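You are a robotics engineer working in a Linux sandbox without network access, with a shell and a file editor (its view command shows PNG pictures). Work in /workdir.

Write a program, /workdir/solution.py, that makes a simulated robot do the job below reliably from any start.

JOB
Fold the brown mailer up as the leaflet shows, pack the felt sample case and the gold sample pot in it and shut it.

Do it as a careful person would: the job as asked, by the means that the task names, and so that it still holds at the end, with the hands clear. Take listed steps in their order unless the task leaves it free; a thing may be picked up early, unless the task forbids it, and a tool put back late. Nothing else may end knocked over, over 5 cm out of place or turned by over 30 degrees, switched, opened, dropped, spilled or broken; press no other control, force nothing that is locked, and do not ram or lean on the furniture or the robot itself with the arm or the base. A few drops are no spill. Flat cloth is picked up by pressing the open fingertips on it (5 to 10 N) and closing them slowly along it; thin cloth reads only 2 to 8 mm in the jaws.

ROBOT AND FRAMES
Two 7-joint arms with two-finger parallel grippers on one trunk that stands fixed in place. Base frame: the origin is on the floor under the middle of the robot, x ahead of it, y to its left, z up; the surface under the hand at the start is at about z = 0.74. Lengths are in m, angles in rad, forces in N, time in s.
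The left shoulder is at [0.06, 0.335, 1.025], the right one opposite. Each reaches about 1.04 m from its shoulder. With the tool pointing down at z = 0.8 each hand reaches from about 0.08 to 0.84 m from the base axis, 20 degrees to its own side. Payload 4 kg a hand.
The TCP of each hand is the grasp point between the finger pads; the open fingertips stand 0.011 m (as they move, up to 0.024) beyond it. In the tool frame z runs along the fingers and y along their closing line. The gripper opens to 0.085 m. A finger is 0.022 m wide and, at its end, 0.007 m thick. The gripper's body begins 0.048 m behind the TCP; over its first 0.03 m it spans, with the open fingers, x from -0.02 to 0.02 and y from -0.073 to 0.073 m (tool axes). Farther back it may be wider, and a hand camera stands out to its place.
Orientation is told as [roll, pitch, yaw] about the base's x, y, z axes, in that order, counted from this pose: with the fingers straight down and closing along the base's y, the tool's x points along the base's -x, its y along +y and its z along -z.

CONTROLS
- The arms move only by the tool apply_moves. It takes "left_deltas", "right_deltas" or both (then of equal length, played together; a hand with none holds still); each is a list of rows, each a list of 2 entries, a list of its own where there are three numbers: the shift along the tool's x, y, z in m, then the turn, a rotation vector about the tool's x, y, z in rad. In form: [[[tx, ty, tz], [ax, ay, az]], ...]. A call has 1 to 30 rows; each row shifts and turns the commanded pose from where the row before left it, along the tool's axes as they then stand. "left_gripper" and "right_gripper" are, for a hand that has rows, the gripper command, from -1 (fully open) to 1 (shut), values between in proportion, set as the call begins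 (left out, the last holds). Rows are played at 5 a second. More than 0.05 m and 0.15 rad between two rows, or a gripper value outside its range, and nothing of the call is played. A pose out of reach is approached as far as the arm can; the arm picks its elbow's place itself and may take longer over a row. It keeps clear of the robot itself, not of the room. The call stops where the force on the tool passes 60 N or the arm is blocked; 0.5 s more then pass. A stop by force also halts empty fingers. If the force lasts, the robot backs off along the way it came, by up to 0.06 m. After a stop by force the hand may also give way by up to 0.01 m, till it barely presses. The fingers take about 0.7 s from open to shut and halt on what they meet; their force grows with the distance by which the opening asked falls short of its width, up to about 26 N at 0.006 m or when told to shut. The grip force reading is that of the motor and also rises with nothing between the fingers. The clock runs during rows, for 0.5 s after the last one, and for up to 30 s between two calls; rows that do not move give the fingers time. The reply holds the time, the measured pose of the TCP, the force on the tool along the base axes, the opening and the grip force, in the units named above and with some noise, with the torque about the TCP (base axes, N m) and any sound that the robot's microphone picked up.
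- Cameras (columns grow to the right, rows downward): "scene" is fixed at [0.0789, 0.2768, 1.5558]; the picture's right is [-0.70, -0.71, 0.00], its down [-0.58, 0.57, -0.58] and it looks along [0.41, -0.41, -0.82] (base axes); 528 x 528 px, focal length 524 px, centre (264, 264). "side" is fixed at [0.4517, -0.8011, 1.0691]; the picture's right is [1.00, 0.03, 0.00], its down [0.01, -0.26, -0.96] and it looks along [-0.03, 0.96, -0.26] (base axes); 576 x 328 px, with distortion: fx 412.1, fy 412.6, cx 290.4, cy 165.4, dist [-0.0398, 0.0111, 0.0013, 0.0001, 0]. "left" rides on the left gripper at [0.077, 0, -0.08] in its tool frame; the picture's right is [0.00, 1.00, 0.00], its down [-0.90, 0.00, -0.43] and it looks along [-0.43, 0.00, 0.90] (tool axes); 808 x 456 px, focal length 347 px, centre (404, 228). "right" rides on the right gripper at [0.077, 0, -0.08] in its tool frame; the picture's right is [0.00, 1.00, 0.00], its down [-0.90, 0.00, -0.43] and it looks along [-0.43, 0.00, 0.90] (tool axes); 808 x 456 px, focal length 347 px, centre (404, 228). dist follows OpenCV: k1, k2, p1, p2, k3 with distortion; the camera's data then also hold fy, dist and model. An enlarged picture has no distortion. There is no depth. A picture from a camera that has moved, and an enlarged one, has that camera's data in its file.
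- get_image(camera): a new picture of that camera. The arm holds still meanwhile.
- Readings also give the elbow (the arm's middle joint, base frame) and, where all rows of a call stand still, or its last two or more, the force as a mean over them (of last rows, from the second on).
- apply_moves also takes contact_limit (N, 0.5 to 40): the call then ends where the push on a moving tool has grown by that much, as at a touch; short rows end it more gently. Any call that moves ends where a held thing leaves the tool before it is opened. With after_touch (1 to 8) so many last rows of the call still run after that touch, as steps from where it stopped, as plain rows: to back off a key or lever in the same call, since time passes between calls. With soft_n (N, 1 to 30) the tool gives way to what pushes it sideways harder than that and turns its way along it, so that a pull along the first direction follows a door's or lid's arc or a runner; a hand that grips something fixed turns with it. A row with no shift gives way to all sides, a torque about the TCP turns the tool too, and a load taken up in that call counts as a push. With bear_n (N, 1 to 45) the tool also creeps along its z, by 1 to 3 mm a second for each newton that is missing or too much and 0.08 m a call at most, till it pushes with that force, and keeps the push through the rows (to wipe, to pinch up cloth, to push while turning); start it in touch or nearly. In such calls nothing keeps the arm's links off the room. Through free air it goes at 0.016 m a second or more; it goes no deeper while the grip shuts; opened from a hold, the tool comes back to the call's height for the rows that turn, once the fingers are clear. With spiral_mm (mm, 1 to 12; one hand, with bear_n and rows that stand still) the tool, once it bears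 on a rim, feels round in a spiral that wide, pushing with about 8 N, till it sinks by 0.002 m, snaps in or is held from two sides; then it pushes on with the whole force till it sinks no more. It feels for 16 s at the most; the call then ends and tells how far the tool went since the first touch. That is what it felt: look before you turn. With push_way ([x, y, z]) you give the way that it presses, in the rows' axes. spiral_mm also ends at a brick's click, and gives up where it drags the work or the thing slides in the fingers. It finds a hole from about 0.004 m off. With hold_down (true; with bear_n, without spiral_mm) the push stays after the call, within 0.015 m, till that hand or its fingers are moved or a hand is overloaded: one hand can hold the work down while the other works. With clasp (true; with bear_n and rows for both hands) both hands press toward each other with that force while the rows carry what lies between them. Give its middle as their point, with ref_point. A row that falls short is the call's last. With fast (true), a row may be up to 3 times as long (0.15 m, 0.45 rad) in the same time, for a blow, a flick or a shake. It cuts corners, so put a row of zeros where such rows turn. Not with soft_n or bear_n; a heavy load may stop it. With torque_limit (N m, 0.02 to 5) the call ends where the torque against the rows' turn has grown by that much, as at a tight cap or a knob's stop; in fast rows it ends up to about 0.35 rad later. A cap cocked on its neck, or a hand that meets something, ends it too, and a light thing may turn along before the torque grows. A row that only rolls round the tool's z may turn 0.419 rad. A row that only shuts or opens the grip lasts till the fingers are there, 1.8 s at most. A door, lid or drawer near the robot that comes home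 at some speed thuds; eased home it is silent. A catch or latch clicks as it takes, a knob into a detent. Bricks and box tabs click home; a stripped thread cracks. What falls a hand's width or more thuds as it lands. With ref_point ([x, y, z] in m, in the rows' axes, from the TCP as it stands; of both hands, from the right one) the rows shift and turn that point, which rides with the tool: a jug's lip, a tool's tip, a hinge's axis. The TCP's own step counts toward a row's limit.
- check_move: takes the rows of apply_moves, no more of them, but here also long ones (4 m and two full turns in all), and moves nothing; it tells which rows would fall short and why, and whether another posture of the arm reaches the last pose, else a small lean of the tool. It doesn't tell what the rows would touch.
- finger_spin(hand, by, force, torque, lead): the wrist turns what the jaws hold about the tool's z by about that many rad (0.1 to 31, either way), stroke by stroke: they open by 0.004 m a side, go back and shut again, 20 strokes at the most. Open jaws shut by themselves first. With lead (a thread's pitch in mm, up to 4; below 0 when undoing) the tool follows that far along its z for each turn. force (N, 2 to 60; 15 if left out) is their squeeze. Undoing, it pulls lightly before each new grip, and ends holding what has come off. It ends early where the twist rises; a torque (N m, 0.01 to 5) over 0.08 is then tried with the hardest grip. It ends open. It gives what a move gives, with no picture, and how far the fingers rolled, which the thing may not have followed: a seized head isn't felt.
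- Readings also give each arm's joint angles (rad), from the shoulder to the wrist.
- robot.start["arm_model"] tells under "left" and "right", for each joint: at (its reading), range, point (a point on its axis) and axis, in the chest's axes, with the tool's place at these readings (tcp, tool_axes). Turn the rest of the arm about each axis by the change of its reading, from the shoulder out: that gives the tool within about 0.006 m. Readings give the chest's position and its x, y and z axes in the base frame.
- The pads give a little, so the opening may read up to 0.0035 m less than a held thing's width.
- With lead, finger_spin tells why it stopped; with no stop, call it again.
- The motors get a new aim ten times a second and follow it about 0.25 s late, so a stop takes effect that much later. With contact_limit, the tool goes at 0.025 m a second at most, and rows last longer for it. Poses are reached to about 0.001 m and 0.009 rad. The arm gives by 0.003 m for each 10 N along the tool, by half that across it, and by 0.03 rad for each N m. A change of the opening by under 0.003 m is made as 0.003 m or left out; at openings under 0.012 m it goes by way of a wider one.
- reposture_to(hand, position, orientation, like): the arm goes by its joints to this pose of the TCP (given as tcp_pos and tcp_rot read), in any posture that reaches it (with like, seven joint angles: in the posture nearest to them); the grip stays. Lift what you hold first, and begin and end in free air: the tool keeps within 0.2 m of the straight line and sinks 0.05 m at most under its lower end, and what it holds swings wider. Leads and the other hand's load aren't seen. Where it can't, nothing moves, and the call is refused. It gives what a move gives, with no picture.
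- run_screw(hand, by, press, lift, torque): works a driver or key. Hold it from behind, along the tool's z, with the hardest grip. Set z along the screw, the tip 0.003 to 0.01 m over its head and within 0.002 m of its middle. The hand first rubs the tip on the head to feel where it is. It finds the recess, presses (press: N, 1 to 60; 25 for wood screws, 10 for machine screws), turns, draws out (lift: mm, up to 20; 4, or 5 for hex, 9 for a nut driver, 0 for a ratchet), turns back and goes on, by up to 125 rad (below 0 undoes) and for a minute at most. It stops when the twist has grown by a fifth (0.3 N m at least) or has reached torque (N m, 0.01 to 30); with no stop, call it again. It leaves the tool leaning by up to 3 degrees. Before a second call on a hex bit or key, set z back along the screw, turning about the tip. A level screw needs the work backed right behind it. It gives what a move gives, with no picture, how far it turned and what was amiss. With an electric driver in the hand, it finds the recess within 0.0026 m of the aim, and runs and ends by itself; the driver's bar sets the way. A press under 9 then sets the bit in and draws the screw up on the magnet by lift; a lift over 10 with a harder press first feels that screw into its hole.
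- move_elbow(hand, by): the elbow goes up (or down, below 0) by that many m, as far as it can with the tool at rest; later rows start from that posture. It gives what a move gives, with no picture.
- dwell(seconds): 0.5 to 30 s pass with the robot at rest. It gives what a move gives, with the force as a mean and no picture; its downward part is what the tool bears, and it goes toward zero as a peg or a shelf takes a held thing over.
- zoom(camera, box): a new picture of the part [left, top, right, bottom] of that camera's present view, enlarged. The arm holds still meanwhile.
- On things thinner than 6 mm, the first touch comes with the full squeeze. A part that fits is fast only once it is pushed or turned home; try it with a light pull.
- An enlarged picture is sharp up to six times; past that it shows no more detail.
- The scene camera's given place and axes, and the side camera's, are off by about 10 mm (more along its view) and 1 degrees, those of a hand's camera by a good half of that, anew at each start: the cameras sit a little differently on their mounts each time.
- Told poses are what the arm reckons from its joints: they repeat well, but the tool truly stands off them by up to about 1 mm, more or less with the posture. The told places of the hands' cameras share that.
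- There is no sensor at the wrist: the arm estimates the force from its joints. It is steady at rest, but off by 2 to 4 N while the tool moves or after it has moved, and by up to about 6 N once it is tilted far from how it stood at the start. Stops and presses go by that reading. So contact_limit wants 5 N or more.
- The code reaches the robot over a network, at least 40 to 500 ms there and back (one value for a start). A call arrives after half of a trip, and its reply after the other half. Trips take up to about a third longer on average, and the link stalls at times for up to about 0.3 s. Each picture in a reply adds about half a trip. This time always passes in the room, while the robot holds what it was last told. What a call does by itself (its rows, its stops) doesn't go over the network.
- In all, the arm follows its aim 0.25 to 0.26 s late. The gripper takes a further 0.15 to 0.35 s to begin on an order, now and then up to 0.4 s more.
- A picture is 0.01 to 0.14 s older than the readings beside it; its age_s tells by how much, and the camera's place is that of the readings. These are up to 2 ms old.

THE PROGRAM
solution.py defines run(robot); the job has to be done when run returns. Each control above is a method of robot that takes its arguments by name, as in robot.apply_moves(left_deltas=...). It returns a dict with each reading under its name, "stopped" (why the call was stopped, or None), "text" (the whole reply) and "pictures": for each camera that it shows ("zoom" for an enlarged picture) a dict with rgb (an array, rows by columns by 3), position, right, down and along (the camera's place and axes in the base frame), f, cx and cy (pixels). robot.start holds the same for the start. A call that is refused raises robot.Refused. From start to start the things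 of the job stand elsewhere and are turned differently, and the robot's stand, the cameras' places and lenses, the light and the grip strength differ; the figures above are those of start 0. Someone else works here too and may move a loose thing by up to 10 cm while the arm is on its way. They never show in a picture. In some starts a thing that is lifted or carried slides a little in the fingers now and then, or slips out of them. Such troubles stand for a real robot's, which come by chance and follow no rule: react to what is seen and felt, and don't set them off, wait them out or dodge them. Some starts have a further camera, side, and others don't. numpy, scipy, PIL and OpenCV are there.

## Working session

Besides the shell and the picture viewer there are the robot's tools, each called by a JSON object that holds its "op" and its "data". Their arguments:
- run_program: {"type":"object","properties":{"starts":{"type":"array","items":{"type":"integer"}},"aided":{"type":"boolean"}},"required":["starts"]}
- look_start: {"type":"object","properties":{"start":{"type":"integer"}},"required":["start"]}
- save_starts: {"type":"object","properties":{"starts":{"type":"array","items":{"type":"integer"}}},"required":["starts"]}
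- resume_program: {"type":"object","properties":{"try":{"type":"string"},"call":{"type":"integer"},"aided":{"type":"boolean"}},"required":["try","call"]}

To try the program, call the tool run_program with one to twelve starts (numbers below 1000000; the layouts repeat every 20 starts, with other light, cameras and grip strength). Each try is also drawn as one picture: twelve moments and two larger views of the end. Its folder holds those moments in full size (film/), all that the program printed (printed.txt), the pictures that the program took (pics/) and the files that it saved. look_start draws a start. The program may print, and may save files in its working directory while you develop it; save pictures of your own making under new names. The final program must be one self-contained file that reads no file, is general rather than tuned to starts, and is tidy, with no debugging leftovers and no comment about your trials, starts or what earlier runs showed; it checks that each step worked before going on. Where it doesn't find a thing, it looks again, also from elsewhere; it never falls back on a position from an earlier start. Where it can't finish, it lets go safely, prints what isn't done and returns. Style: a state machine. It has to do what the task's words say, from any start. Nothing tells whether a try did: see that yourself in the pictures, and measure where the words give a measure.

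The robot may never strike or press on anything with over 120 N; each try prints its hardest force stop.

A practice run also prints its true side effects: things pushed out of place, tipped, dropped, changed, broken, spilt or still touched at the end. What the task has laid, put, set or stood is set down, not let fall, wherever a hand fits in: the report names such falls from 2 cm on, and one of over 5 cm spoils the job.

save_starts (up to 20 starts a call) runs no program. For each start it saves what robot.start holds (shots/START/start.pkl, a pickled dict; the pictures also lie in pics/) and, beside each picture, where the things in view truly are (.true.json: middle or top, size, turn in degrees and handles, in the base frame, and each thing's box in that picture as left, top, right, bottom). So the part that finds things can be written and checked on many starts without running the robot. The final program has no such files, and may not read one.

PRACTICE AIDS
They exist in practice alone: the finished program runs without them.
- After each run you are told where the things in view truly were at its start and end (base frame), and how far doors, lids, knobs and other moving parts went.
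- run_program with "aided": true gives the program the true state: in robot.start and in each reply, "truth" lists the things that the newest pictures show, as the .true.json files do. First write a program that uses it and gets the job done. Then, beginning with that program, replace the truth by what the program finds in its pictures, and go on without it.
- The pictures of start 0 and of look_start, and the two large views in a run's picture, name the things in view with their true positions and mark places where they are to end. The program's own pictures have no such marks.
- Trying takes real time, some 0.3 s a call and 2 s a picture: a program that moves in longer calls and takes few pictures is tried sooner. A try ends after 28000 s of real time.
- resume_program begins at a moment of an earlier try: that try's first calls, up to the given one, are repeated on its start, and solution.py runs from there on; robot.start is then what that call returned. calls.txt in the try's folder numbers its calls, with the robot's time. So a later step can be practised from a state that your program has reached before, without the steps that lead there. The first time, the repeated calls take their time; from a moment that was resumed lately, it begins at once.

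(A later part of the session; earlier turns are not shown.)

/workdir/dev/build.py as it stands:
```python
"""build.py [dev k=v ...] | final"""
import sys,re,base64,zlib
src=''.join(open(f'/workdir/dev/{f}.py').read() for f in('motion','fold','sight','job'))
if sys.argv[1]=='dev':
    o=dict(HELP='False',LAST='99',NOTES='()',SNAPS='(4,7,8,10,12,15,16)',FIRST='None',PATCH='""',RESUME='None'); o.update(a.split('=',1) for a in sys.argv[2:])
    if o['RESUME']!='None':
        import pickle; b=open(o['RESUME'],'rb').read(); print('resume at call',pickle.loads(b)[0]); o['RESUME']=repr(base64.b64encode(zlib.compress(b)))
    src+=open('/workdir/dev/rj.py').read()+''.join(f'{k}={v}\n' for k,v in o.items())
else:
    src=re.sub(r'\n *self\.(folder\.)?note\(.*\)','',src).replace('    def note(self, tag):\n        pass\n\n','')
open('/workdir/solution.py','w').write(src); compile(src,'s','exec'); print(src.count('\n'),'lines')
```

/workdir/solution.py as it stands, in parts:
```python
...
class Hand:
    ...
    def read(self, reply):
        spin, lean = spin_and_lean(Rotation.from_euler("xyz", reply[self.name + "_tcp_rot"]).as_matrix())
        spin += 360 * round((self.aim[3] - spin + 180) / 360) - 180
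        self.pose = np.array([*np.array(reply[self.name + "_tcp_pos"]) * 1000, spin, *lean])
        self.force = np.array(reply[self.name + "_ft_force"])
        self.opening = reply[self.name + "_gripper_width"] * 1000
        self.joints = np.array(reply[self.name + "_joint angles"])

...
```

```bash
cd /workdir; head -c 29000 dev/job.py
```

```text
# ---------------------------------------------------------------- the job

class Item:
    """A thing to pack: how to find it, its width in the fingers, and its place and the hand's spin in the tray."""

    def __init__(self, name, find, width, radius, spot, spin):
        self.name, self.find, self.width, self.radius, self.spot, self.spin = name, find, width, radius, spot, spin
        self.round = radius == width / 2
        self.pose, self.hand, self.laid = None, None, False

    def hand_pose(self, frame, at, spin):
        """The pose of its hand, which leans a little toward its camera, with the fingertips at this place."""
        return self.hand.place(frame, at, spin, turn([0, 0, spin - FRONT])[:2, :2] @ [0, -6], width=self.width)

    def turned_from(self, pose):
        return 0 if self.round else (self.pose[2] - pose[2] + 90) % 180 - 90

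    def lies_at(self, pose, within=5):
        """Whether it lies within so many mm, and degrees, of this pose."""
        return np.linalg.norm((self.pose - pose)[:2]) < within and abs(self.turned_from(pose)) < within


GRIP_Z, CARRY_Z = 5, 26          # of the fingertips over a thing's underside, and over the table on the way
WAYPOINT = 228, -45              # beside the tray, where a hand can roll freely
LOOKOUTS = (((150, -20, 265), FRONT, (10, -5)), ((165, 20, 265), BACK, (15, -12)), ((180, 30, 265), OUTWARD, (0, 0)),
            ((260, 150, 265), BACK, (0, 0)), ((280, -40, 265), BACK, (-5, -15)))
HAND_BALLS = [(82, 0, 112, 20), (60, 30, 165, 25), (60, -30, 165, 25), (-44, 0, 115, 18), (0, 0, 140, 40),
              (0, 62, 60, 16), (0, -62, 60, 16), (0, 58, 95, 16), (0, -58, 95, 16)]
SPRUNG_SIDE = {"outer": 49, "top": 40, "inner": 66}       # rolled in, but let go before its tabs have clicked
FINISHED_SIDE = {"outer": 90, "top": 88, "inner": 92, "front ear": 90, "back ear": 90}


class Job:
    """The state machine. Each state looks first, does what is left of its step and checks the result."""

    def __init__(self, robot):
        self.robot, self.arms = robot, Arms(robot)
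        self.folder, (self.left, self.right) = Folder(self.arms), self.arms.hands
        self.cameras = {hand: Camera() for hand in self.arms.hands}
        self.case = Item("felt sample case", find_case, 42, 36, (27, 0), -110)
        self.pot = Item("gold sample pot", find_pot, 44, 22, (37, 0), -142)
        self.angles, self.latched, self.carrying = dict.fromkeys(PANELS, 0), set(), None
        self.folded = set()                              # the creases whose sweep went all the way
        self.in_work = self.upset = ()                  # the creases being folded, and those to gauge anew after trouble
        self.chart = self.first = self.second = None
        left, right = self.arms.hands
        self.states = {  # state: (what it does, the state to go on from after trouble)
            "find the things": (self.survey, None),
            "make room": (self.make_room, None),
            "square the blank": (self.square, None),
            "loosen the front wall": (self.loosen_front, "square the blank"),
            "raise the back wall": (self.raise_back, None),
            "move the blank to the work place": (lambda: self.shift(self.second), None),
            "raise the front wall": (self.raise_front, None),
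            "fold the right ears in": (lambda: self.fold_ears(right), "raise the front wall"),
            "roll the right wall in": (lambda: self.fold_side(right), "raise the front wall"),
            "fold the left ears in": (lambda: self.fold_ears(left), None),
            "roll the left wall in": (lambda: self.fold_side(left), "fold the left ears in"),
            "pack the felt sample case": (lambda: self.pack(self.case), None),
            "pack the gold sample pot": (lambda: self.pack(self.pot), "pack the felt sample case"),
            "stand the lid up": (self.stand_lid_up, None),
            "fold the wings in": (self.fold_wings, None),
            "bend the tuck flap": (self.bend_tuck, None),
            "shut the lid": (self.shut, "stand the lid up")}

    def run(self):
        names, troubles = list(self.states), {}
        state = names[0]
        while state is not None:
            action, fallback = self.states[state]
            try:
                action()
                state = (names + [None])[names.index(state) + 1]
            except (Trouble, self.robot.Refused) as trouble:
                print(f"Trouble at '{state}': {trouble}")
                troubles[state] = troubles.get(state, 0) + 1
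                self.retreat()
                self.upset = self.in_work
                if troubles[state] > 4:
                    print("Not done:", ", ".join(names[names.index(state):]) + ".")
                    return
                state = fallback or state
        print("Done: the mailer is folded, packed and shut.")

    def both(self, value):
        return dict.fromkeys(self.arms.hands, value)

    # -- looking

    def look(self, *hands):
        return [View(self.robot.get_image(camera=hand.name)["pictures"][hand.name], self.cameras[hand], hand.pads())
                for hand in hands or self.arms.hands]

    def look_from(self, frame, lookout):
        self.arms.travel({hand: hand.place(frame, *lookout, width=OPEN) for hand in self.arms.hands}, self.both(OPEN))
        return self.look()

    def track(self, views, unsure):
        """Fits the mailer to these pictures; tells whether the fit is sound."""
        last, fits, unsure = self.folder.frame.pose, [], list(dict.fromkeys([*self.upset, *unsure]))
        for pose in last, search(views, self.angles, last, (120, 120, 36)):
            angles = gauge(views, pose, self.angles, unsure)
            loose = {name: 1.5 if name.split()[0] in self.latched and "wing" not in name else 5 for name in angles if angles[name]}
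            fits.append(Fit(views, pose, angles, loose))
            if fits[0].sound and fits[0].bare < 0.01:
                break
        fit = max(fits, key=lambda fit: cover(views, fit.pose, fit.angles))
        if fit.sound:
            self.folder.frame, self.angles, self.upset = table_frame(fit.pose), fit.angles, ()
        return fit.sound

    def locate(self, *unsure):
        """Finds the mailer and the angles of these creases, from elsewhere if need be."""
        if self.track(self.look(), unsure):
            return
        if self.folder.holder or self.folder.clamper or self.carrying:
            raise Trouble("the mailer is not as expected")
        self.rise()
        frame, views = square_frame(*self.folder.frame.pose[:2]), []
        for lookout in LOOKOUTS[1:]:
            views += self.look_from(frame, lookout)
            if self.track(views, unsure) or self.track(views, [name for name in PANELS if self.angles[name] or name in unsure]):
                return
        raise Trouble("the mailer is not in sight")

    def spot(self, item, views):
        """Takes a thing's pose from the nearest picture that shows it; tells whether one did."""
        finds = [(np.linalg.norm(view.position - [*pose[:2], TABLE]), view, pose) for view in views if (pose := item.find(view)) is not None]
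        if finds:
            _, view, item.pose = min(finds, key=lambda find: find[0])
            if self.in_tray(item) and (pose := item.find(view, CARD)) is not None:
                item.pose = pose
        return bool(finds)

    def seek(self, item):
        self.rise()
        frame = square_frame(*self.folder.frame.pose[:2])
        if not any(self.spot(item, self.look_from(frame, LOOKOUTS[k])) for k in (4, 3, 1, 2)):
            raise Trouble(f"the {item.name} is not in sight")

    def in_tray(self, item):
        return bool(self.latched) and (abs(self.folder.frame.local([*item.pose[:2], TABLE])[:2]) < (HALF_X, HALF_Y)).all()

    # -- getting ready and getting out

    def ready(self, stations, *unsure):
        """Parks the hands, finds the mailer and, if it has strayed, brings it back to the work place."""
        self.in_work = unsure or self.in_work
        self.folder.park(stations)
        self.locate(*unsure)
        movable = self.angles["back"] > 70 and self.angles["lid"] < 15 and not self.folder.holder
        if movable and self.strayed(self.second, 35, 10):
            self.shift(self.second)
        self.folder.park(stations)

    def strayed(self, goal, distance, angle):
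        miss = self.folder.frame.pose - goal.pose
        return np.hypot(*miss[:2]) > distance or abs(miss[2]) > angle

    def expect(self, what, least):
        """Checks that these creases stand at these angles at least."""
        self.locate(*least)
        if any(self.angles[name] < angle for name, angle in least.items()):
            raise Trouble(f"{what} did not stay")

    def rise(self):
        """Takes both hands straight up, over the lid's height, and out to their sides."""
        frame = square_frame(*self.folder.frame.pose[:2])
        self.arms.travel({hand: hand.shifted(z=max(0, 255 - hand.tip_in(frame)[2])) for hand in self.arms.hands})
        for hand in self.arms.hands:
            self.folder.unflip(hand)
            spin = np.clip(hand.spin_in(frame), OUTWARD, FRONT)
            self.arms.travel({hand: hand.place(frame, (150 if spin > -135 else 200, -50, 255), spin)})

    def retreat(self):
        """Sets down what is carried, lets go of the mailer and takes the hands clear."""
        self.folder.holder = self.folder.clamper = None
        for step in self.set_down, *(lambda hand=hand: self.let_go(hand) for hand in self.arms.hands), self.rise:
            try:
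                step()
            except (Trouble, self.robot.Refused) as trouble:
                print("Trouble in letting go:", trouble)

    def let_go(self, hand):
        hand.aim = hand.pose.copy()
        if hand.opening > 1.3 and hand.width < max(30, hand.opening - 2):
            self.arms.move({hand: [hand.aim] * 2}, {hand: np.clip(hand.opening + 8, 30, OPEN)})
        if hand.tip_in(self.folder.frame)[2] < 230:
            self.arms.travel({hand: hand.drawn_back(50)}, step=20)

    def set_down(self):
        """Lowers a carried thing till it touches, and lets go of it."""
        if self.carrying:
            item, self.carrying = self.carrying, None
            hand = item.hand
            self.arms.move({hand: hand.shifted(z=GRIP_Z - 6 - hand.tip_in(self.folder.frame)[2])}, step=3, contact_limit=6)
            self.arms.move({hand: [hand.aim] * 3}, {hand: min(max(item.width, hand.opening) + 8, OPEN)})
            self.arms.travel({hand: hand.shifted(z=25)}, step=15)

    # -- the blank

    def survey(self):
        frame = square_frame(430, np.clip((self.left.pose[1] + self.right.pose[1]) / 2, -50, 40))
        self.folder.frame, views = frame, self.look()
        self.arms.raise_elbow()
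        for count, lookout in enumerate(LOOKOUTS):
            views += self.look_from(frame, lookout)
            if count == 1:
                self.arms.reposture(self.left)
            if count >= 2:
                for camera in self.cameras.values():
                    camera.learn_card([view for view in views if view.camera is camera])
                for view in views:
                    view.forget()
                fit = Fit(views, search(views[-6:], {}, (450, 20, -90), (160, 240, 180)), {}, {}, list(self.cameras.values()))
                if fit.sound and all([self.spot(item, views) for item in (self.case, self.pot)]):
                    self.folder.frame = table_frame(fit.pose)
                    self.chart = Chart(views, fit.pose, [self.case.pose, self.pot.pose])
                    self.first, self.second = self.chart.places()
                    return
        raise Trouble("the mailer, the case and the pot are not all in sight")

    def make_room(self, margin=10):
        """Sets aside what lies where the blank will go."""
        swept = self.chart.swept(self.folder.frame.pose, self.first, self.second)
        for item, other in (self.pot, self.case), (self.case, self.pot):
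            if swept[self.chart.index(item.pose[:2])] < item.radius + margin:
                hand = self.pick(item, self.second)
                goal = self.chart.parking(swept, item.pose, item.radius, other.pose, hand)
                self.arms.travel({hand: hand.shifted(*(goal - item.pose[:2]))}, step=20)
                self.check_grip(item)
                self.set_down()
                self.arms.travel({hand: hand.shifted(z=90)}, {hand: 76})
                item.pose[:2] = goal
                self.spot(item, self.look(hand))
                self.rise()

    def square(self):
        """Slides the blank to its first place and makes sure that nothing has got in its way meanwhile."""
        self.shift(self.first)
        self.rise()
        views = self.look_from(self.first, LOOKOUTS[3])
        for item in self.case, self.pot:
            self.spot(item, views)
        self.make_room(-5)

    def shift(self, goal):
        """Brings the mailer to this place."""
        for _ in range(7):
            if self.latched:
                self.folder.park(self.both(AT_BACK))
            elif self.right.tip_in(self.folder.frame)[2] > 200 or self.angles["back"] > 20:
                self.folder.park(self.both(BESIDE), square_frame(*self.folder.frame.pose[:2]))
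            self.locate()
            if not self.strayed(goal, 15, 4):
                return
            if self.latched:
                self.folder.carry(self.right, goal)
            elif self.angles["back"] > 20:
                self.folder.slide(goal, [((-180, -15), (180, -15))])
            else:
                self.folder.slide(goal, [((-120, 10), (120, 10)), ((0, -85), (0, 155))])
        raise Trouble("the mailer does not get to its place")

    def hold_flat(self):
        if not self.folder.holder:
            self.ready(self.both(BESIDE))
            if self.strayed(self.first, 25, 8):
                self.shift(self.first)
                self.ready(self.both(BESIDE))
        self.folder.hold(self.left, (5, 80), OUTWARD, (20, 0), OPEN, 42)
        self.locate()

    def loosen_front(self):
        for push in PUSHES[:2]:
            self.hold_flat()
            self.folder.loosen_front(self.right, push)
            self.angles["front"] = 20
            self.ready({self.right: BESIDE}, "front")
            if self.angles["front"] > 14:
                return
        self.first = square_frame(max(self.first.origin[0] - 22, 300), self.first.origin[1])
        raise Trouble("the front wall does not come off the table")

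    def raise_back(self):
        if not self.folder.holder:
            self.ready(self.both(BESIDE), "back", "tuck")
        for push in PUSHES:
            if self.angles["back"] < 35:
                self.hold_flat()
                if self.folder.swing_lid(self.right, self.left, push):
                    self.angles.update(back=56, tuck=12, lid=1)
                self.locate("back", "tuck")
        if self.angles["back"] < 35:
            raise Trouble("the lid does not come off the table")
        for radius in CREASE_AT:
            self.folder.hold_side(self.left)
            self.folder.back_wall(self.right, self.tuck_edge(), radius)
            self.angles.update({"back": 89, "tuck": 5, "left back ear": -37, "right back ear": -37})
            self.expect("the back wall", {"back": 70})
            if self.angles["back"] > 86:
                return

    def raise_front(self):
        self.ready({self.right: BESIDE, self.left: AT_FRONT}, "front")
        for radius in CREASE_AT:
            if self.angles["front"] > (76 if self.angles["right front ear"] > 0 else 84):
                return
            self.folder.hold_base(self.left, (50, 24), (14, -17))
            self.locate()
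            self.folder.front_wall(self.right, radius)
            self.angles.update({"front": 91, "left front ear": -43, "right front ear": -43})
            self.folder.park({self.right: BESIDE})
            self.expect("the front wall", {"front": 70})

    def hold_for(self, hand, station, *unsure):
        """Has the other hand hold the base down, while this one waits beside the mailer."""
        holder = self.arms.other(hand)
        if self.folder.holder is not holder:
            self.ready({hand: station, holder: AT_FRONT}, *unsure)
        self.folder.hold_base(holder)
        self.ready({hand: station}, *unsure)

    def fold_ears(self, hand):
        back, front = hand.name + " back ear", hand.name + " front ear"
        if self.angles[hand.name + " outer"] > 22 or hand.name + " top" in self.folded:
            return
        self.hold_for(hand, BESIDE, back, front)
        for ear, sweep in (back, self.folder.back_ear), (front, self.folder.front_ear):
            if ear not in self.folded or self.angles[ear] < 15:
                sweep(hand)
                self.angles[ear] = 70
                self.folded.add(ear)
                self.folder.unflip(hand)
        self.folder.park({hand: AT_BACK})
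        self.expect("an ear", {back: 15, front: 15})

    def raise_side(self, hand):
        outer, top, inner = (f"{hand.name} {name}" for name in ("outer", "top", "inner"))
        if self.angles[top] < 25 and self.angles[outer] > 22:
            self.folder.flatten_side(hand)
            self.angles[outer] = 10
        for push in PUSHES:
            if self.angles[outer] <= 22 and self.folder.raise_side(hand, push):
                self.angles.update({outer: 40, top: 37, inner: 11})
            elif self.angles[outer] <= 22:
                self.hold_for(hand, AT_BACK, inner)
        if self.angles[outer] <= 22:
            raise Trouble("the side wall does not come off the table")

    def roll_side(self, hand):
        self.folded -= {hand.name + " back ear", hand.name + " front ear"}
        self.hold_for(hand, AT_BACK, *hand.named(SPRUNG_SIDE))
        if hand.name + " top" not in self.folded:
            self.raise_side(hand)
        self.folder.roll_side(hand)
        if hand.opening < 28:
            self.folded.add(hand.name + " top")
            self.angles.update(hand.named(SPRUNG_SIDE))
        if not self.folder.seat_tabs(hand, self.arms.other(hand), not self.latched):
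            raise Trouble("the tabs did not click")

    def fold_side(self, hand):
        if hand.name + " top" in self.folded and self.arms.clicks:        # the trouble came after the click
            self.ready({hand: AT_BACK})
        else:
            self.roll_side(hand)
        self.angles.update(hand.named(FINISHED_SIDE), back=88, front=88)
        self.latched.add(hand.name)
        self.folder.press_home(hand)

    # -- the things

    def over(self, item, spin, z):
        return item.hand_pose(square_frame(*item.pose[:2]), (0, 0, z), spin)

    def packing(self, item, x, y, z):
        return item.hand_pose(self.folder.frame, (x, y, z), item.spin)

    def grip_spin(self, item, opening, liked):
        """The hand's spin, of those that fit the thing, that keeps clearest of all around it and on its way to the tray."""
        other = self.pot if item is self.case else self.case
        solids = solids_at(self.folder.frame.pose, self.angles)
        around = np.array([a + t * (b - a) for solid in solids for a in solid[::2] for b in solid[1::2] for t in np.linspace(0, 1, 9)])
        around = np.vstack([around[around[:, 2] > TABLE + 6], [(*(other.pose[:2] + other.radius * np.array([cos(a), sin(a)])), TABLE + 12) for a in range(0, 360, 20)]])
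        balls = np.array(HAND_BALLS + [(0, k * (opening / 2 + 5), z, 10) for k in (1, -1) for z in (5, 20, 35)])

        def points(pose):
            return pose[:3] + (balls[:, :3] * [1, 1, -1] + [0, 0, 15]) @ tool_axes(pose).T

        def cost(spin):
            grip, way = self.over(item, spin, GRIP_Z), self.route(item, self.folder.frame, spin, CARRY_Z)
            poses = [grip] if self.in_tray(item) or not self.latched else [grip, *np.linspace(*way[:2], 10)]
            gaps = np.min([cdist(points(pose), around).min(1) for pose in poses], 0) - balls[:, 3]
            rooms = self.chart.room_at(points(grip)) - balls[:, 3]
            return 0.05 * abs(spin - liked) + np.clip(8 - gaps, 0, None).sum() + 0.1 * np.clip(8 - rooms, 0, 40).sum()
        along = item.hand.side * item.pose[2] + 90
        return min(range(-390, -99, 15) if item.round else [s for s in along + 180 * np.arange(-4, 3) if -400 < s < -95], key=cost)

    def route(self, item, frame, spin, z):
        """From beside the tray to a thing, round the tray's walls and lid."""
        x, y = frame.local([*item.pose[:2], TABLE])[:2] * [item.hand.side, 1]
        corners = [WAYPOINT, (max(x, WAYPOINT[0]), y)] if self.latched else []
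        end = self.over(item, spin, z)
        return [np.r_[item.hand.place(frame, (*corner, 0), spin)[:2], end[2:]] for corner in corners] + [end]

    def pick(self, item, frame):
        """Comes down on a thing, anew each time that it is not where it was seen, grips it and lifts it a little."""
        wary = True
        for _ in range(7):
            inside = self.in_tray(item)
            hand = item.hand = item.hand if inside and item.hand else self.left if item.pose[1] > frame.origin[1] else self.right
            opening = item.width + 11 if inside else 76
            spin, seen = self.grip_spin(item, opening, item.spin if inside else INWARD), item.pose.copy()
            path = [self.packing(item, *item.spot, 120)] if inside else self.route(item, frame, spin, 110)
            if np.linalg.norm((path[-1] - hand.aim)[:3]) < 110:
                path = path[-1:]
            self.arms.travel({hand: [np.r_[path[0][:2], max(hand.aim[2], path[0][2]), hand.aim[3:]]] + path}, {hand: 76})
            if not self.spot(item, self.look(hand)):
                self.seek(item)
            elif item.lies_at(seen) and not self.draw_clear(item, spin):
                aimed = item.pose.copy()
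                if self.straddle(item, spin + hand.side * item.turned_from(seen), opening, wary):
                    break
                wary = not (self.spot(item, self.look(hand)) and item.lies_at(aimed))
        else:
            raise Trouble(f"the {item.name} does not lie still in sight")
        item.laid = inside
        self.arms.move({hand: [hand.aim] * 4}, {hand: 0})
        self.carrying = item
        self.arms.move({hand: hand.shifted(z=9)}, step=5)
        self.check_grip(item)
        self.folder.note("picked")
        return hand

    def straddle(self, item, spin, opening, wary):
        """Lowers the open fingers round a thing; if wary, with a look from just over it and one from the bottom.
        Tells whether it lies between them. If not, they go back up."""
        def still_there():
            pose = item.find(self.look(hand)[0], floor) if wary else item.pose
            self.folder.note(f"close {wary} {pose if pose is None else (pose - item.pose).round(1)}")
            return pose is not None and item.lies_at(pose, 8)
        hand, floor = item.hand, CARD if self.in_tray(item) else 0
        self.arms.travel({hand: self.over(item, spin, 70 if floor else 36)}, {hand: opening})
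        if still_there() and self.arms.move({hand: self.over(item, spin, floor + GRIP_Z)}, step=5, contact_limit=8) and still_there():
            return True
        self.arms.travel({hand: self.over(item, spin, 110)}, step=25)
        return False

    def draw_clear(self, item, spin):
        """A thing that lies too near a wall for the fingers is drawn away by a fingertip on its top. Tells whether it was."""
        hand, other, inside, place = item.hand, self.arms.other(item.hand), self.in_tray(item), self.place_of(item)
        if not self.latched or (self.near_spot(item, 9) if inside else (abs(place) > (HALF_X + 75, HALF_Y + 60)).any()):
            return False
        x, y = item.spot + 5 * np.tanh((item.spot - place) / 8) if inside else (HALF_X + 105, min(place[1], -10))
        way = self.folder.frame.world((hand.side * x, y, 0))[:2] - item.pose[:2]
        if inside:
            self.folder.clamp(other)
        self.arms.move({}, {hand: 0})
        self.arms.travel({hand: self.over(item, spin, 36) + np.r_[7 * way / np.linalg.norm(way), 0, 0, 0, 0]})
        if self.arms.touch(hand, 24):
            self.arms.move({hand: [hand.shifted(z=-2), hand.shifted(*way, -2)]}, step=7)
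            item.pose[:2] += way
        self.folder.note("drawn")
        self.arms.travel({hand: hand.shifted(z=95)}, step=25)
        if inside:
            self.folder.release(other)
            self.locate()
        return True

    def place_of(self, item):
        """Where a thing lies in the mailer's frame, with x toward its hand's side."""
        return self.folder.frame.local([*item.pose[:2], TABLE])[:2] * [item.hand.side, 1]

    def near_spot(self, item, within):
        return abs(self.place_of(item) - item.spot).max() < within

    def check_grip(self, item):
        if abs(item.hand.opening - item.width) > 4:
            self.carrying = item if item.hand.opening > 8 else None
            raise Trouble(f"the {item.name} is not in the fingers")

    def pack(self, item):
        self.ready(self.both(AT_BACK))
        self.spot(item, self.look())
        if item.laid and self.near_spot(item, 11):
            return
        hand = self.pick(item, self.folder.frame)
        pose = partial(self.packing, item)
        if not self.in_tray(item):
            spin = hand.spin_in(square_frame(0, 0))
            self.arms.travel({hand: self.route(item, self.folder.frame, spin, CARRY_Z)[::-1] + [pose(*WAYPOINT, CARRY_Z)]}, step=25)
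            self.check_grip(item)
            self.locate()
            self.arms.travel({hand: [pose(205, -25, 35), pose(160, -15, 84), pose(*item.spot, 84)]}, step=30)
            self.check_grip(item)
        self.arms.move({hand: pose(*item.spot, CARD + GRIP_Z + 10)}, step=20)
        self.check_grip(item)
        self.set_down()
        item.laid = True
        self.arms.travel({hand: pose(*item.spot, 85)}, step=20)
        self.arms.travel({hand: pose(*item.spot, 120)}, {hand: 76})
        item.pose[:2] = hand.pose[:2]
        if not (self.spot(item, self.look(hand)) and self.near_spot(item, 11)):
            raise Trouble(f"the {item.name} does not lie at its place")

    # -- the lid

    def tuck_edge(self):
        """The y and z of the tuck flap's free edge."""
        return slabs(self.angles)[list(PANELS).index("tuck")][3, 1:]

    def stand_lid_up(self):
        """A lid whose tuck flap has missed the tray stays half open, and has to start afresh."""
        self.ready(self.both(ABOVE), "lid", "tuck")
        if 15 < self.angles["lid"] < 65:
            self.folder.park({self.right: AT_BACK})
            self.folder.stand_lid_up(self.left, self.right, self.tuck_edge())
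            self.angles["lid"] = -5
            self.ready(self.both(ABOVE), "lid", "tuck")
            if self.angles["lid"] > 15:
                raise Trouble("the lid did not stay up")

    def fold_wings(self):
        wings = {hand: hand.name + " wing" for hand in (self.right, self.left)}
        self.ready(self.both(ABOVE), *wings.values())
        for hand, wing in wings.items():
            if wing not in self.folded or self.angles[wing] < 45:
                self.ready(self.both(AT_BACK))
                self.folder.clamp(self.arms.other(hand))
                self.folder.fold_wing(hand)
                self.angles[wing] = 92
                self.folded.add(wing)
        self.folder.park(self.both(ABOVE))
        self.expect("a wing", dict.fromkeys(wings.values(), 45))

    def bend_tuck(self):
        self.ready(self.both(ABOVE), "lid", "tuck")
        if self.angles["tuck"] < 30:
            self.ready({self.left: AT_BACK})
            self.folder.clamp(self.left)
            tuck = slabs(self.angles)[list(PANELS).index("tuck")].mean(0)
            self.folder.fold_tuck(self.right, np.degrees(np.arctan2(tuck[1] - HALF_Y, tuck[2] - WALL)))
            self.angles.update(tuck=45, lid=-8)
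            self.folder.park(self.both(ABOVE))
            self.expect("the tuck flap", {"tuck": 30})

    def shut(self):
        if self.angles["lid"] < 65:
            self.ready({self.left: AT_BACK, self.right: ABOVE})
            way_back = self.folder.back_stop(self.left)
            self.track(self.look(self.right), ())
            self.folder.shut_lid(self.right, self.left)
            self.arms.travel({self.left: way_back})
        self.check_lid(65)
        if not self.folder.press_lid(self.right):
            raise Trouble("the lid does not go home")
        self.check_lid(78)

    def check_lid(self, least):
        """Takes the lid for sprung half open unless the pictures show it down this far."""
        self.angles.update(lid=48, tuck=55)
        self.ready(self.both(ABOVE), "lid", "tuck")
        if self.angles["lid"] < least:
            raise Trouble("the lid did not stay shut")


def run(robot):
    Job(robot).run()
```

```bash
cd /workdir; tail -c +29001 dev/job.py
```

```text
(no output)
```

```bash
cd /workdir; cat /tmp/lg; ls runs/064_start706; grep -n -B14 -A6 "TROUBLE" runs/064_start706/log.txt | cut -c1-220; echo ------; grep -n -B14 -A6 "TROUBLE" runs/064_start707/log.txt | cut -c1-220
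```

```text
grep -v "^    see.*True [12] \[[ -]*[01]\.[0-9]* [ -]*[01]\.[0-9]* [ -]*0\.[0-9]* *\].*s$" | grep -v "out of reach, approached as far as the arm can: row 1$" | sed -E 's/ [lr](fe|be|out|top|in)(8[5-9]|9[0-4])//g; s/ (back|front)(8[6-9]|9[01])//g; s/; the commanded.*//; s/ \(the readings.*//; s/approached as far as the arm can: //; s/\(1 is at the shoulder\)//' | cut -c1-190
calls.txt
film
film.png
log.txt
pics
printed.txt
sheet.jpg
solution.py
state0.pkl
state1.pkl
state10.pkl
state11.pkl
state12.pkl
state13.pkl
state14.pkl
state15.pkl
state16.pkl
state2.pkl
state3.pkl
state4.pkl
state5.pkl
state6.pkl
state7.pkl
state8.pkl
state9.pkl
tracks.pkl
19-    see #71 True 1 [ 0.2 -0.3 -0.2] n309 e1.1 b0.001 d0.1 0.4s
20-    see #80 True 1 [ 0.7 -0.3 -0.3] n324 e1.0 b0.000 d0.1 0.4s
21-    spot case True [435.2 248.9 111.1] [435. 250. 748.] -69.0 0
22-    spot  pot False [ 605. -299.  748.] -4.0 0
23-2 re the blank #88 t119 [302 -54] -90.0 0  L[1,-1,0]w85 R[-2,3,-2]w85 E352 q6 [0.3 1.1]
24-    see #92 True 1 [ 0.6 -0.5 -0.3] n365 e0.7 b0.000 d0.1 0.3s
25-    see #98 True 1 [ 0.9 -0.6 -0.2] n232 e0.7 b0.000 d0.1 0.2s
26-  lifted   #101 t139 [304 -55] -89.0 0 front65 L[-4,-2,41]w86 R[-7,2,2]w86 E306 q6 [0.3 0.5] missr[-3,0,0,0,1,0]
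27-    see #106 True 1 [ 0.6 -0.6 -0.2] n232 e0.7 b0.000 d0.1 0.4s
28-3 e front wall #106 t143 [304 -55] -89.0 0 front30 L[-4,-2,42]w86 R[-2,5,0]w85 E173 q6 [0.3 0.6]
29-    see #108 True 1 [ 0.5 -0.7 -0.2] n235 e0.7 b0.000 d0.1 0.3s
30-  lifted   #114 t155 [303 -55] -90.0 0 front30 tuck60 L[-4,-2,42]w86 R[10,1,6]w86 E173 q6 [0.3 1.2] missr[6,-1,6,0,-1,0]
31-  pinched  #118 t161 [303 -55] -90.0 0 front30 tuck77 L[-4,-2,41]w86 R[3,1,4]w3 E172 q6 [0.3 1.2]
32-  # 121 left hand out of reach, approached as far as the arm can: row 1 (row 1: the arm would meet the other arm; short by 0.02 m and 0.017 rad)
33:TROUBLE the left hand does not reach
34-trouble    #123 t164 [303 -54] -90.0 0 front30 tuck76 L[2,0,-1]w85 R[1,2,3]w3 E174 q6 [0.3 1.4]
35-    q [ 0.7  0.6  0.1  1.9 -0.7  0.5 -1.7] [-2.3 -1.1 -2.2  1.2 -0.8  1.4 -1.5]
36-    see #134 True 1 [ 0.9 -0.6 -0.2] n354 e0.9 b0.000 d0.1 1.0s
37-    see #137 True 1 [ 1.  -0.8 -0.1] n345 e0.9 b0.000 d0.1 0.2s
38-    see #143 True 1 [ 0.5 -0.9 -0.2] n224 e0.7 b0.000 d0.1 0.3s
39-  lifted   #147 t196 [286 -54] -90.0 0 front30 tuck70 L[-5,-2,42]w86 R[1,1,-4]w85 E351 q6 [0.2 0.8]
------
1-  # 3 move_e l E 286 [ 0.3  0.4 -0.1  1.3  0.   1.4  2.8]
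2-  # 13 repost l E 292 [ 0.7  0.2  0.3  1.9 -0.3  0.9 -0.2]
3-    spot case True [426.5 256.7   9.6] [427. 255. 748.] 10.0 0
4-    spot  pot True [ 642.2 -226.9    0. ] [ 643. -227.  748.] -121.0 0
5-0 d the things #17 t21 [355 -41] -76.0 0  L[0,2,0]w85 R[0,0,0]w85 E310 q6 [0.9 0.9]
6-    plan [355. -41. -76.] [347. -55. -90.] [460. -55. -90.] [array([ 5.1,  2.9,  2.2, -0.7,  0.6, -0.5]), array([ 1. ,  3.8,  3.6, -0.2, -0.3,  0.2])]
7-    spot  pot True [ 643.4 -226.7    0. ] [ 643. -227.  748.] -121.0 0
8-  close True [-0.3 -0.7  0. ] #23 t42 [355 -41] -76.0 0  L[2,-1,2]w85 R[2,0,2]w76 E205 q6 [1.3 1.2]
9-  close True [-0.2  0.1  0. ] #25 t45 [355 -41] -76.0 0  L[2,-1,2]w85 R[2,0,2]w76 E205 q6 [1.3 1.2]
10-  picked   #27 t49 [355 -41] -76.0 0  L[2,-1,2]w85 R[1,2,0]w44 E205 q6 [1.3 1.2]
11-    spot  pot True [ 640.4 -300.3    0. ] [ 640. -300.  748.] -121.0 0
12-1 make room #37 t66 [355 -41] -76.0 0  L[0,1,2]w85 R[1,2,0]w76 E327 q6 [1.1 1.1]
13-  # 39 right hand out of reach, approached as far as the arm can: row 12 (row 12: joint 4 at its end (1 is at the shoulder); short by 0.008 m and 0.052 rad)
14:TROUBLE the right hand does not reach
15-trouble    #41 t72 [355 -41] -76.0 0  L[1,0,1]w85 R[2,-1,2]w76 E324 q6 [1.1 0.5]
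16-    q [ 1.2  0.   0.6  2.  -0.   1.1 -2.2] [-0.5 -0.1 -0.7  2.5 -0.6  0.5  0.3]
17-    see #51 True 1 [-0.3  0.  -0.1] n412 e0.8 b0.001 d0.1 0.4s
18-    see #60 True 1 [-0.   0.4 -0. ] n353 e0.9 b0.000 d0.1 0.4s
19-    spot case True [425.8 255.5   9.7] [427. 255. 748.] 10.0 0
20-    spot  pot False [ 640. -300.  748.] -121.0 0
```

```bash
cd /workdir; python dev/build.py final; grep -n -i -E "note|truth|debug|trial|start [0-9]|open\(|pickle|print\(" solution.py; python - <<'E'
import ast,re
src=open('solution.py').read()
t=ast.parse(src)
names=set()
for n in ast.walk(t):
    if isinstance(n,(ast.FunctionDef,ast.ClassDef)): names.add(n.name)
    if isinstance(n,ast.Name) and isinstance(n.ctx,ast.Store): names.add(n.id)
    if isinstance(n,ast.Attribute) and isinstance(n.ctx,ast.Store): names.add(n.attr)
    if isinstance(n,ast.alias): names.add((n.asname or n.name))
    if isinstance(n,ast.arg): names.add(n.arg)
for n in sorted(names):
    if len(re.findall(r'\b'+re.escape(n)+r'\b',src))<2: print('once:',n)
print(max(len(l) for l in src.splitlines()), sum(len(l)>130 for l in src.splitlines()))
E
python -m pyflakes solution.py 2>&1 | head
```

```text
1679 lines
1188:                print(f"Trouble at '{state}': {trouble}")
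1193:                    print("Not done:", ", ".join(names[names.index(state):]) + ".")
1196:        print("Done: the mailer is folded, packed and shut.")
1295:                print("Trouble in letting go:", trouble)
once: error
168 19
python3.13: No module named pyflakes
```

```bash
cd /workdir; cat dev/sight.py
```

```text
# ---------------------------------------------------------------- seeing

CARD_STEP = 0.205                                         # how much browner card is than the table (log colour ratio)
WHITE = 0.05                                              # the case's lid is less brown than this (table 0, card 1)
DARK = 0.9                                                # how much darker than most of a picture tells nothing (log)
MOUNT_SPREAD = [6, 6, 16, 0.7, 0.7, 0.7]                  # how far a hand's camera may sit off its given place and axes
SWINGS = {"ear": (-50, 91), "lid": (-20, 91), "outer": (0, 91)}
FIELD = 47.5, 18, 7                                       # the case's yellow field: length, width and how far off its middle
WORK_Y, SHOULDER = -55, (60, 335)


def box(x0, x1, y0, y1):
    return [(x0, y0), (x1, y0), (x1, y1), (x0, y1)]


def blank_panels():
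    """name -> parent, a point and the direction of the crease between them, outline when flat."""
    ear = np.array([(90, 59.5), (138, 59.5), (142, 62.5), (142, 96.3), (117.5, 110.6), (90, 112.8)])
    wing = [(82.1, 118), (88, 118), (100, 123), (117, 139), (133, 163), (133, 200), (82.1, 218.5)]
    tuck = [(79, 225), (79, 258), (73.5, 272), (60, 277.5), (-60, 277.5), (-73.5, 272), (-79, 258), (-79, 225)]
    panels = {"base": (None, (0, 0), (1, 0), box(-HALF_X, HALF_X, -HALF_Y, HALF_Y)),
              "front": ("base", (0, -HALF_Y), (-1, 0), box(-90, 90, -115.1, -HALF_Y)),
              "back": ("base", (0, HALF_Y), (1, 0), box(-90, 90, HALF_Y, 115.7)),
              "lid": ("back", (0, 115.7), (1, 0), box(-84.5, 84.5, 115.7, 225)),
              "tuck": ("lid", (0, 225), (1, 0), tuck)}
    for side, k in ("right ", 1), ("left ", -1):
        for name, parent, crease, outline in (
                ("front ear", "front", 90, ear * (1, -1)), ("back ear", "back", 90, ear), ("wing", "lid", 82.1, wing),
                ("outer", "base", HALF_X, box(HALF_X, 152.3, -57.3, 57.3)),
                ("top", side + "outer", 152.3, box(152.3, 159.1, -53, 53)),
                ("inner", side + "top", 159.1, [(159.1, -53), (216.3, -51), (216.3, 51), (159.1, 53)]),
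                ("front tab", side + "inner", 216.3, box(210, 219, -41, -19)),
                ("back tab", side + "inner", 216.3, box(210, 219, 19, 41))):
            panels[side + name] = parent, (k * crease, 0), (0, -k), np.array(outline) * (k, 1)
    return panels


PANELS = blank_panels()


def slabs(angles):
    """The corners of each panel, both faces, when the creases stand at these angles."""
    placed, corners = {None: (np.eye(3), np.zeros(3))}, []
    for name, (parent, point, axis, outline) in PANELS.items():
        axes, shift = placed[parent]
        if angles.get(name):
            point, fold = np.array([*point, CARD / 2]), turn(angles[name] * np.array([*axis, 0]))
            axes, shift = axes @ fold, shift + axes @ (point - fold @ point)
        placed[name] = axes, shift
        corners.append(np.array([(x, y, z) for z in (0, CARD) for x, y in outline]) @ axes.T + shift)
    return corners


def sample(image, pixels, outside=np.nan):
    flat = np.float32(pixels).reshape(-1, pixels.shape[-2], 2)
    return cv2.remap(image, flat[..., 0], flat[..., 1], cv2.INTER_LINEAR, borderValue=outside).reshape(pixels.shape[:-1])


class Camera:
    """What is learnt about a hand's camera: how it sits on its mount and how it shows brown card."""

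    def __init__(self):
        self.mount, self.card = np.zeros(6), None

    def learn_card(self, views):
        """Card and table fill most of the pictures, and the card is browner by a known step."""
        tints = np.concatenate([view.tint[::3, ::3][view.lit[::3, ::3]] for view in views])
        brown = tints @ [1, 0.5]
        counts, levels = np.histogram(brown, np.arange(-0.5, 0.9, 0.01))
        counts = cv2.GaussianBlur(np.float32(counts), (0, 0), 2).ravel()
        step = round(CARD_STEP / 0.01)
        level = levels[step + np.argmax(counts[step:] * counts[:-step])]
        self.card = np.median(tints[abs(brown - level) < 0.06], 0)


class View:
    """A picture from a hand's camera. Dark parts and the hand's grey pads tell nothing."""

    def __init__(self, picture, camera, pads):
        self.camera, self.rgb = camera, picture["rgb"]
        self.position = np.array(picture["position"]) * 1000
        self.axes = np.array([picture["right"], picture["down"], picture["along"]])
        self.focal = np.array([picture["f"], picture.get("fy", picture["f"])])
        self.centre = np.array([picture["cx"], picture["cy"]]) - 0.5
        if "dist" in picture:
            lens = np.vstack([np.c_[np.diag(self.focal), self.centre], [0, 0, 1]])
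            self.rgb = cv2.undistort(self.rgb, lens, np.array(picture["dist"], float))
        logs = np.log(cv2.GaussianBlur(np.float32(self.rgb), (0, 0), 1.0) + 4)
        self.light, self.tint = logs.mean(2), logs[..., :2] - logs[..., 1:]
        self.lit = (self.light > np.percentile(self.light, 70) - DARK) & (self.silhouette(pads) == 0)

    @cached_property
    def card(self):
        """1 on card, 0 on the table."""
        return np.float32(1 + (self.tint - self.camera.card) @ [1, 0.5] / CARD_STEP)

    @cached_property
    def evidence(self):
        """1 on card, -1 on the table, 0 where something else hides both."""
        known = self.lit & (self.card > -0.5) & (self.card < 1.9)
        return np.float32(np.clip(2 * self.card - 1, -1, 1) * known)

    def forget(self):
        """Drops what was worked out from the card's colour."""
        for name in "card", "evidence":
            vars(self).pop(name, None)

    def eye(self, mount=None):
        mount = self.camera.mount if mount is None else mount
        return self.position + mount[:3] @ self.axes, turn(mount[3:]).T @ self.axes

    def project(self, points, mount=None):
        position, axes = self.eye(mount)
        seen = (points - position) @ axes.T
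        return seen[..., :2] / np.maximum(seen[..., 2:], 20) * self.focal + self.centre

    def cast(self, pixels, height):
        """Where the rays through these pixels come down to this height over the table."""
        position, axes = self.eye()
        rays = np.c_[(pixels - self.centre) / self.focal, np.ones(len(pixels))] @ axes
        return (position + rays * (TABLE + height - position[2]) / np.minimum(rays[:, 2:], -0.05))[:, :2]

    def silhouette(self, solids):
        mask = np.zeros(self.light.shape, np.uint8)
        for corners in solids:
            cv2.fillConvexPoly(mask, cv2.convexHull(np.int32(self.project(corners) * 8)), 1, shift=3)
        return mask

    def fill(self, solids):
        """How many pixels within the solids' outline belong to the table around it, and how many show card."""
        mask = cv2.erode(self.silhouette(solids), np.ones((5, 5))) > 0
        labels = cv2.connectedComponents(np.uint8((self.evidence < -0.5) | ~mask))[1]
        return np.isin(labels[mask], np.unique(labels[~mask])).sum(), (self.evidence[mask] > 0.5).sum()

    def rim(self, solids):
        """Points on the solids' joint outline: two corners and the share of the second, and the normal."""
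        mask, first, rows = np.float32(self.silhouette(solids)), 0, []
        for corners in solids:
            pixels = self.project(corners)
            hull = cv2.convexHull(np.float32(pixels), returnPoints=False).ravel()
            for a, b in zip(hull, np.roll(hull, -1)):
                count = int(np.linalg.norm(corners[a] - corners[b]) / 6)
                along = (pixels[b] - pixels[a]) / (np.linalg.norm(pixels[b] - pixels[a]) + 1e-9)
                rows += [(first + a, first + b, (k + 0.5) / count, along[1], -along[0]) for k in range(count)]
            first += len(corners)
        rows = np.array(rows)
        pixels = self.project(between_corners(np.vstack(solids), rows))
        beyond = sample(mask, pixels[:, None] + np.array([2.5, 4, 6])[:, None] * rows[:, None, 3:])
        free = (beyond < 0.1).all(1)
        return rows[free], pixels[free]

    def edges(self, pixels, normals, reach):
        """How far along each normal the card gives way to the table; nan where it doesn't."""
        offsets = np.arange(-reach - 5, reach + 6)
        lines = pixels[:, None] + offsets[:, None] * normals[:, None]
        card = np.lib.stride_tricks.sliding_window_view(sample(self.card, lines), 11, 1)
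        lit = np.lib.stride_tricks.sliding_window_view(sample(np.float32(self.lit), lines), 11, 1)
        inner, outer = card[..., :3].mean(2), card[..., -3:].mean(2)
        step = (abs(inner - 1.15) < 0.5) & (abs(outer) < 0.45) & (lit[..., -3:].min(2) > 0.5)
        with np.errstate(invalid="ignore", divide="ignore"):
            shift = np.clip((card - outer[..., None]) / (inner - outer)[..., None], 0, 1).sum(2) - 5.5
        cost = np.where(step & (abs(shift) < 1), abs(shift) + abs(offsets[5:-5]), np.inf)
        best, each = cost.argmin(1), np.arange(len(pixels))
        return np.where(np.isfinite(cost[each, best]), offsets[5:-5][best] + shift[each, best], np.nan)


def between_corners(corners, rows):
    share = rows[:, 2:3]
    return corners[rows[:, 0].astype(int)] * (1 - share) + corners[rows[:, 1].astype(int)] * share


def solids_at(pose, angles):
    frame = table_frame(pose)
    return [frame.world(corners) for corners in slabs(angles)]


def search(views, angles, middle, reach):
    """The pose (x, y, yaw), within reach of the middle one, at which the mailer covers most card."""
    spots = []
    for corners in slabs(angles):
        face = corners[len(corners) // 2:]
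        for a, b in zip(face, np.roll(face, 1, 0)):
            count = int(np.linalg.norm(b - a) / 22)
            spots += [0.94 * (a + (b - a) * (k + 0.5) / count) + 0.06 * face.mean(0) for k in range(count)]
    spots = np.array(spots)
    for step in (15, 15, 6), (5, 5, 2):
        axes = [m + s * np.arange(-round(r / s), round(r / s) + 1) for m, r, s in zip(middle, reach, step)]
        shifts = np.array([(x, y, TABLE) for x in axes[0] for y in axes[1]])
        scores = []
        for yaw in axes[2]:
            points = np.float32(shifts[:, None] + spots @ turn([0, 0, yaw]).T)
            votes = np.array([sample(view.evidence, view.project(points), 0) for view in views])
            scores.append((votes.sum(0) / (abs(votes).sum(0) + 0.5)).sum(1))
        best = np.unravel_index(np.argmax(scores), np.shape(scores))
        middle, reach = np.array([*shifts[best[1], :2], axes[2][best[0]]]), step
    return middle


def cover(views, pose, angles):
    """How many more pixels of card than of table lie within the mailer's outline."""
    solids = solids_at(pose, angles)
    return -sum(np.subtract(*view.fill(solids)) for view in views)


def gauge(views, pose, angles, unsure):
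    """Tries each unsure crease through its swing. Where the pictures don't tell, it stays as expected."""
    expected, angles = angles, dict(angles)
    for name in list(unsure) * min(len(unsure), 2):
        guess = expected.get(name, 0)
        angles[name] = max((guess, *range(*SWINGS.get(name.split()[-1], (0, 111)), 10)),
                           key=lambda a: cover(views, pose, {**angles, name: a}) - 5 * abs(a - guess))
    return angles


class Fit:
    """Lays the mailer's outline on the pictures' edges. Loose creases and the mounts may be fitted too."""

    def __init__(self, views, pose, angles, loose, cameras=()):
        def unpack(v):
            mounts = v[3 + len(loose):].reshape(-1, 6)
            return {**angles, **dict(zip(loose, v[3:]))}, dict(zip(cameras, mounts))

        def misses(v):
            creases, mounts = unpack(v)
            corners = np.vstack(solids_at(v, creases))
            return np.concatenate([(view.project(between_corners(corners, rows), mounts.get(view.camera)) * rows[:, 3:]).sum(1) - found
                                   for view, rows, found in matches])

        def costs(v):
            miss = misses(v)
            return np.r_[np.sign(miss) * scale * np.sqrt(np.log1p((miss / scale) ** 2)), (v - prior) / spread]

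        prior = np.array([*pose, *(angles[name] for name in loose), *np.zeros(6 * len(cameras))], float)
        spread = np.array([50, 50, 20, *loose.values(), *MOUNT_SPREAD * len(cameras)])
        values = prior.copy()
        for reach, scale in ((24, 8), (16, 5))[:2 * bool(cameras)] + ((12, 4), (6, 2), (3, 1), (3, 1)):
            solids, matches = solids_at(values, unpack(values)[0]), []
            for view in views:
                rows, pixels = view.rim(solids)
                offset = view.edges(pixels, rows[:, 3:], reach) if len(rows) else np.zeros(0)
                good = np.isfinite(offset)
                matches.append((view, rows[good], ((pixels * rows[:, 3:]).sum(1) + offset)[good]))
            result = least_squares(costs, values, x_scale=np.minimum(spread, 5), max_nfev=12, ftol=1e-4)
            values = result.x
            self.angles, mounts = unpack(values)
            for camera, mount in mounts.items():
                camera.mount = mount
        self.pose, self.points = values[:3], len(misses(values))
        self.error = np.sqrt(np.mean(misses(values) ** 2)) if self.points else np.inf
        self.doubt = np.sqrt(np.diag(np.linalg.inv(result.jac.T @ result.jac)))[:3]
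        bare, card = np.sum([view.fill(solids_at(values, self.angles)) for view in views], 0)
        self.bare = bare / max(bare + card, 1)
        self.sound = self.points > 60 and self.bare < 0.04 and self.doubt.max() < 1.5


def patches(view, mask, height):
    """The outlines of a mask's patches that lie wholly in the picture, cast at this height."""
    mask = cv2.morphologyEx(np.uint8(mask), cv2.MORPH_OPEN, np.ones((2, 2)))
    for contour in cv2.findContours(mask, cv2.RETR_EXTERNAL, cv2.CHAIN_APPROX_NONE)[0]:
        pixels = cv2.convexHull(contour)[:, 0] - 0.5
        if len(contour) > 25 and pixels.min() > 2 and (pixels.max(0) < np.array(mask.shape[::-1]) - 3).all():
            yield np.float32(view.cast(pixels, height))


def find_pot(view, floor=0.0):
    """The pot by its round red lid: x, y and, as it has none, a heading of 0."""
    for outline in patches(view, view.tint[..., 0] - view.camera.card[0] > 0.3, floor + 14):
        middle, sides, _ = cv2.minAreaRect(outline)
        if 38 < min(sides) < 50 and max(sides) < 58:
            return np.array([*middle, 0])


def find_case(view, floor=0.0):
    """The case by the yellow field on its white lid: x, y and the heading of its long side."""
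    red, yellow = np.moveaxis(view.tint - view.camera.card, 2, 0)
    strip, finds = np.array([(x, y, 0) for x in range(-24, 25, 3) for y in range(19, 28, 2)]), {}
    for outline in patches(view, (yellow > 0.17) & (red < 0.2) & (red > -0.15), floor + 17):
        middle, sides, angle = cv2.minAreaRect(outline)
        if abs(max(sides) - FIELD[0]) < 6 and abs(min(sides) - FIELD[1]) < 5:
            field = Frame(*middle, TABLE + floor + 17, angle + 90 * (sides[1] > sides[0]))
            shades = np.array([sample(view.card, view.project(field.world(strip * (1, k, 1)))[None]).mean() for k in (1, -1)])
            if shades.min() < WHITE:
                finds[shades.min()] = np.array([*field.world((0, np.sign(shades[1] - shades[0]) * FIELD[2], 0))[:2], field.yaw])
    return finds[min(finds)] if finds else None


def bare_table(view):
    """The large smooth regions of the table's colour."""
    colours = cv2.GaussianBlur(np.dstack([0.5 * view.light, view.tint]), (0, 0), 1.3)
    slope = np.sqrt((cv2.Sobel(colours, -1, 1, 0) ** 2 + cv2.Sobel(colours, -1, 0, 1) ** 2).sum(2)) / 8
    smooth = cv2.morphologyEx(np.uint8(slope < max(0.012, 2 * np.percentile(slope, 35))), cv2.MORPH_OPEN, np.ones((5, 5)))
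    _, labels, stats, _ = cv2.connectedComponentsWithStats(smooth & view.lit)
    return np.isin(labels, [k for k in np.flatnonzero(stats[:, 4] > 3000) if k and -0.14 < np.median(view.card[labels == k]) < 0.27])


class Chart:
    """The table from above: how far each spot is from the table's edges and from what must stay put."""
    STEP, CORNER, SIZE = 5.0, np.array([100.0, -650.0]), (160, 270)

    def __init__(self, views, mailer, things):
        self.cells = np.stack(np.indices(self.SIZE), -1) * self.STEP + self.CORNER
        points = np.dstack([self.cells, np.full(self.SIZE, TABLE)])
        free = sum(sample(np.float32(bare_table(view)), view.project(points), 0) for view in views) > 0.5
        free |= self.distance([corners[:, :2] for corners in solids_at(mailer, {})]) < 14
        for thing in things:
            free |= np.linalg.norm(self.cells - thing[:2], axis=2) < 60
        labels = cv2.connectedComponents(cv2.medianBlur(np.uint8(free), 5))[1]
        free = labels == labels[self.index(mailer[:2])]
        self.near = np.median(self.cells[free.argmax(0)[free.any(0)], 0, 0])
        free &= self.cells[..., 0] >= self.near
        self.room = self.distance_map(np.pad(free, 1))[1:-1, 1:-1] - self.distance_map(~free)

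    def distance_map(self, mask):
        return cv2.distanceTransform(np.uint8(mask), cv2.DIST_L2, 5) * self.STEP

    def distance(self, outlines):
        """How far each spot is from these convex outlines."""
        mask = np.ones(self.SIZE, np.uint8)
        for outline in outlines:
            cv2.fillConvexPoly(mask, cv2.convexHull(np.int32(np.transpose(self.index(outline)[::-1])).copy()), 0)
        return self.distance_map(mask)

    def index(self, points):
        cells = np.clip(np.round((np.asarray(points) - self.CORNER) / self.STEP), 0, np.array(self.SIZE) - 1)
        return tuple(np.moveaxis(cells.astype(int), -1, 0))

    def room_at(self, points):
        return self.room[self.index(np.asarray(points)[..., :2])]

    def places(self):
        """Where to lift the lid off the table and where to fold the rest, both square to the robot."""
        for y in np.arange(WORK_Y, WORK_Y + 150, 5):
            ahead = np.array([[(x, y + side) for x in np.arange(500, 900, 5)] for side in range(-90, 91, 15)])
            foot = 500 + 5 * np.argmax((self.room_at(ahead) <= 0).any(0))
            x = np.clip(foot - 325, 325, 370)
            if self.near + 97 < x < self.near + 140:                # the front wall must not end at the table's edge
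                x = max(self.near + 97, 300)
            first, second = square_frame(x, y), square_frame(np.clip(foot - 220, 420, 460), y)
            if self.room_at(second.world([(248, -26, 0), (248, 2, 0), (220, 55, 0), (180, 135, 0)])).min() > 5:
                break
        return first, second

    def swept(self, mailer, first, second):
        """How far each spot is from where the blank will slide and the fingers will work low down."""
        poses = [mailer + (first.pose - mailer) * [shift, shift, t] for t in np.linspace(0, 1.1, 12) for shift in (t, min(1, 2 * t))]
        outlines = [corners for pose in poses for corners in solids_at(pose, {})]
        outlines += [corners for t in (0.5, 1.15) for corners in solids_at(first.pose + t * (second.pose - first.pose), {"back": 90})]
        for area in box(-248, 248, -26, 2), box(-180, 180, 0, 135), box(-120, 120, -135, 0), box(-205, 205, 0, 330):
            outlines.append(second.world(np.c_[area, np.zeros(4)]))
        return self.distance([outline[:, :2] for outline in outlines])

    def parking(self, swept, thing, radius, other, hand):
        """The nearest spot for a thing that is out of the way and easy to pick from."""
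        reach = np.linalg.norm(self.cells - (SHOULDER[0], -hand.side * SHOULDER[1]), axis=2)
        margin = np.minimum.reduce([self.room - radius - 8, swept - radius, 660 - reach, reach - 260,
                                    np.linalg.norm(self.cells - other[:2], axis=2) - 100])
        cost = np.linalg.norm(self.cells - thing[:2], axis=2) - 40 * np.minimum(margin, 18)
        return self.cells[np.unravel_index(cost.argmin(), self.SIZE)]
```

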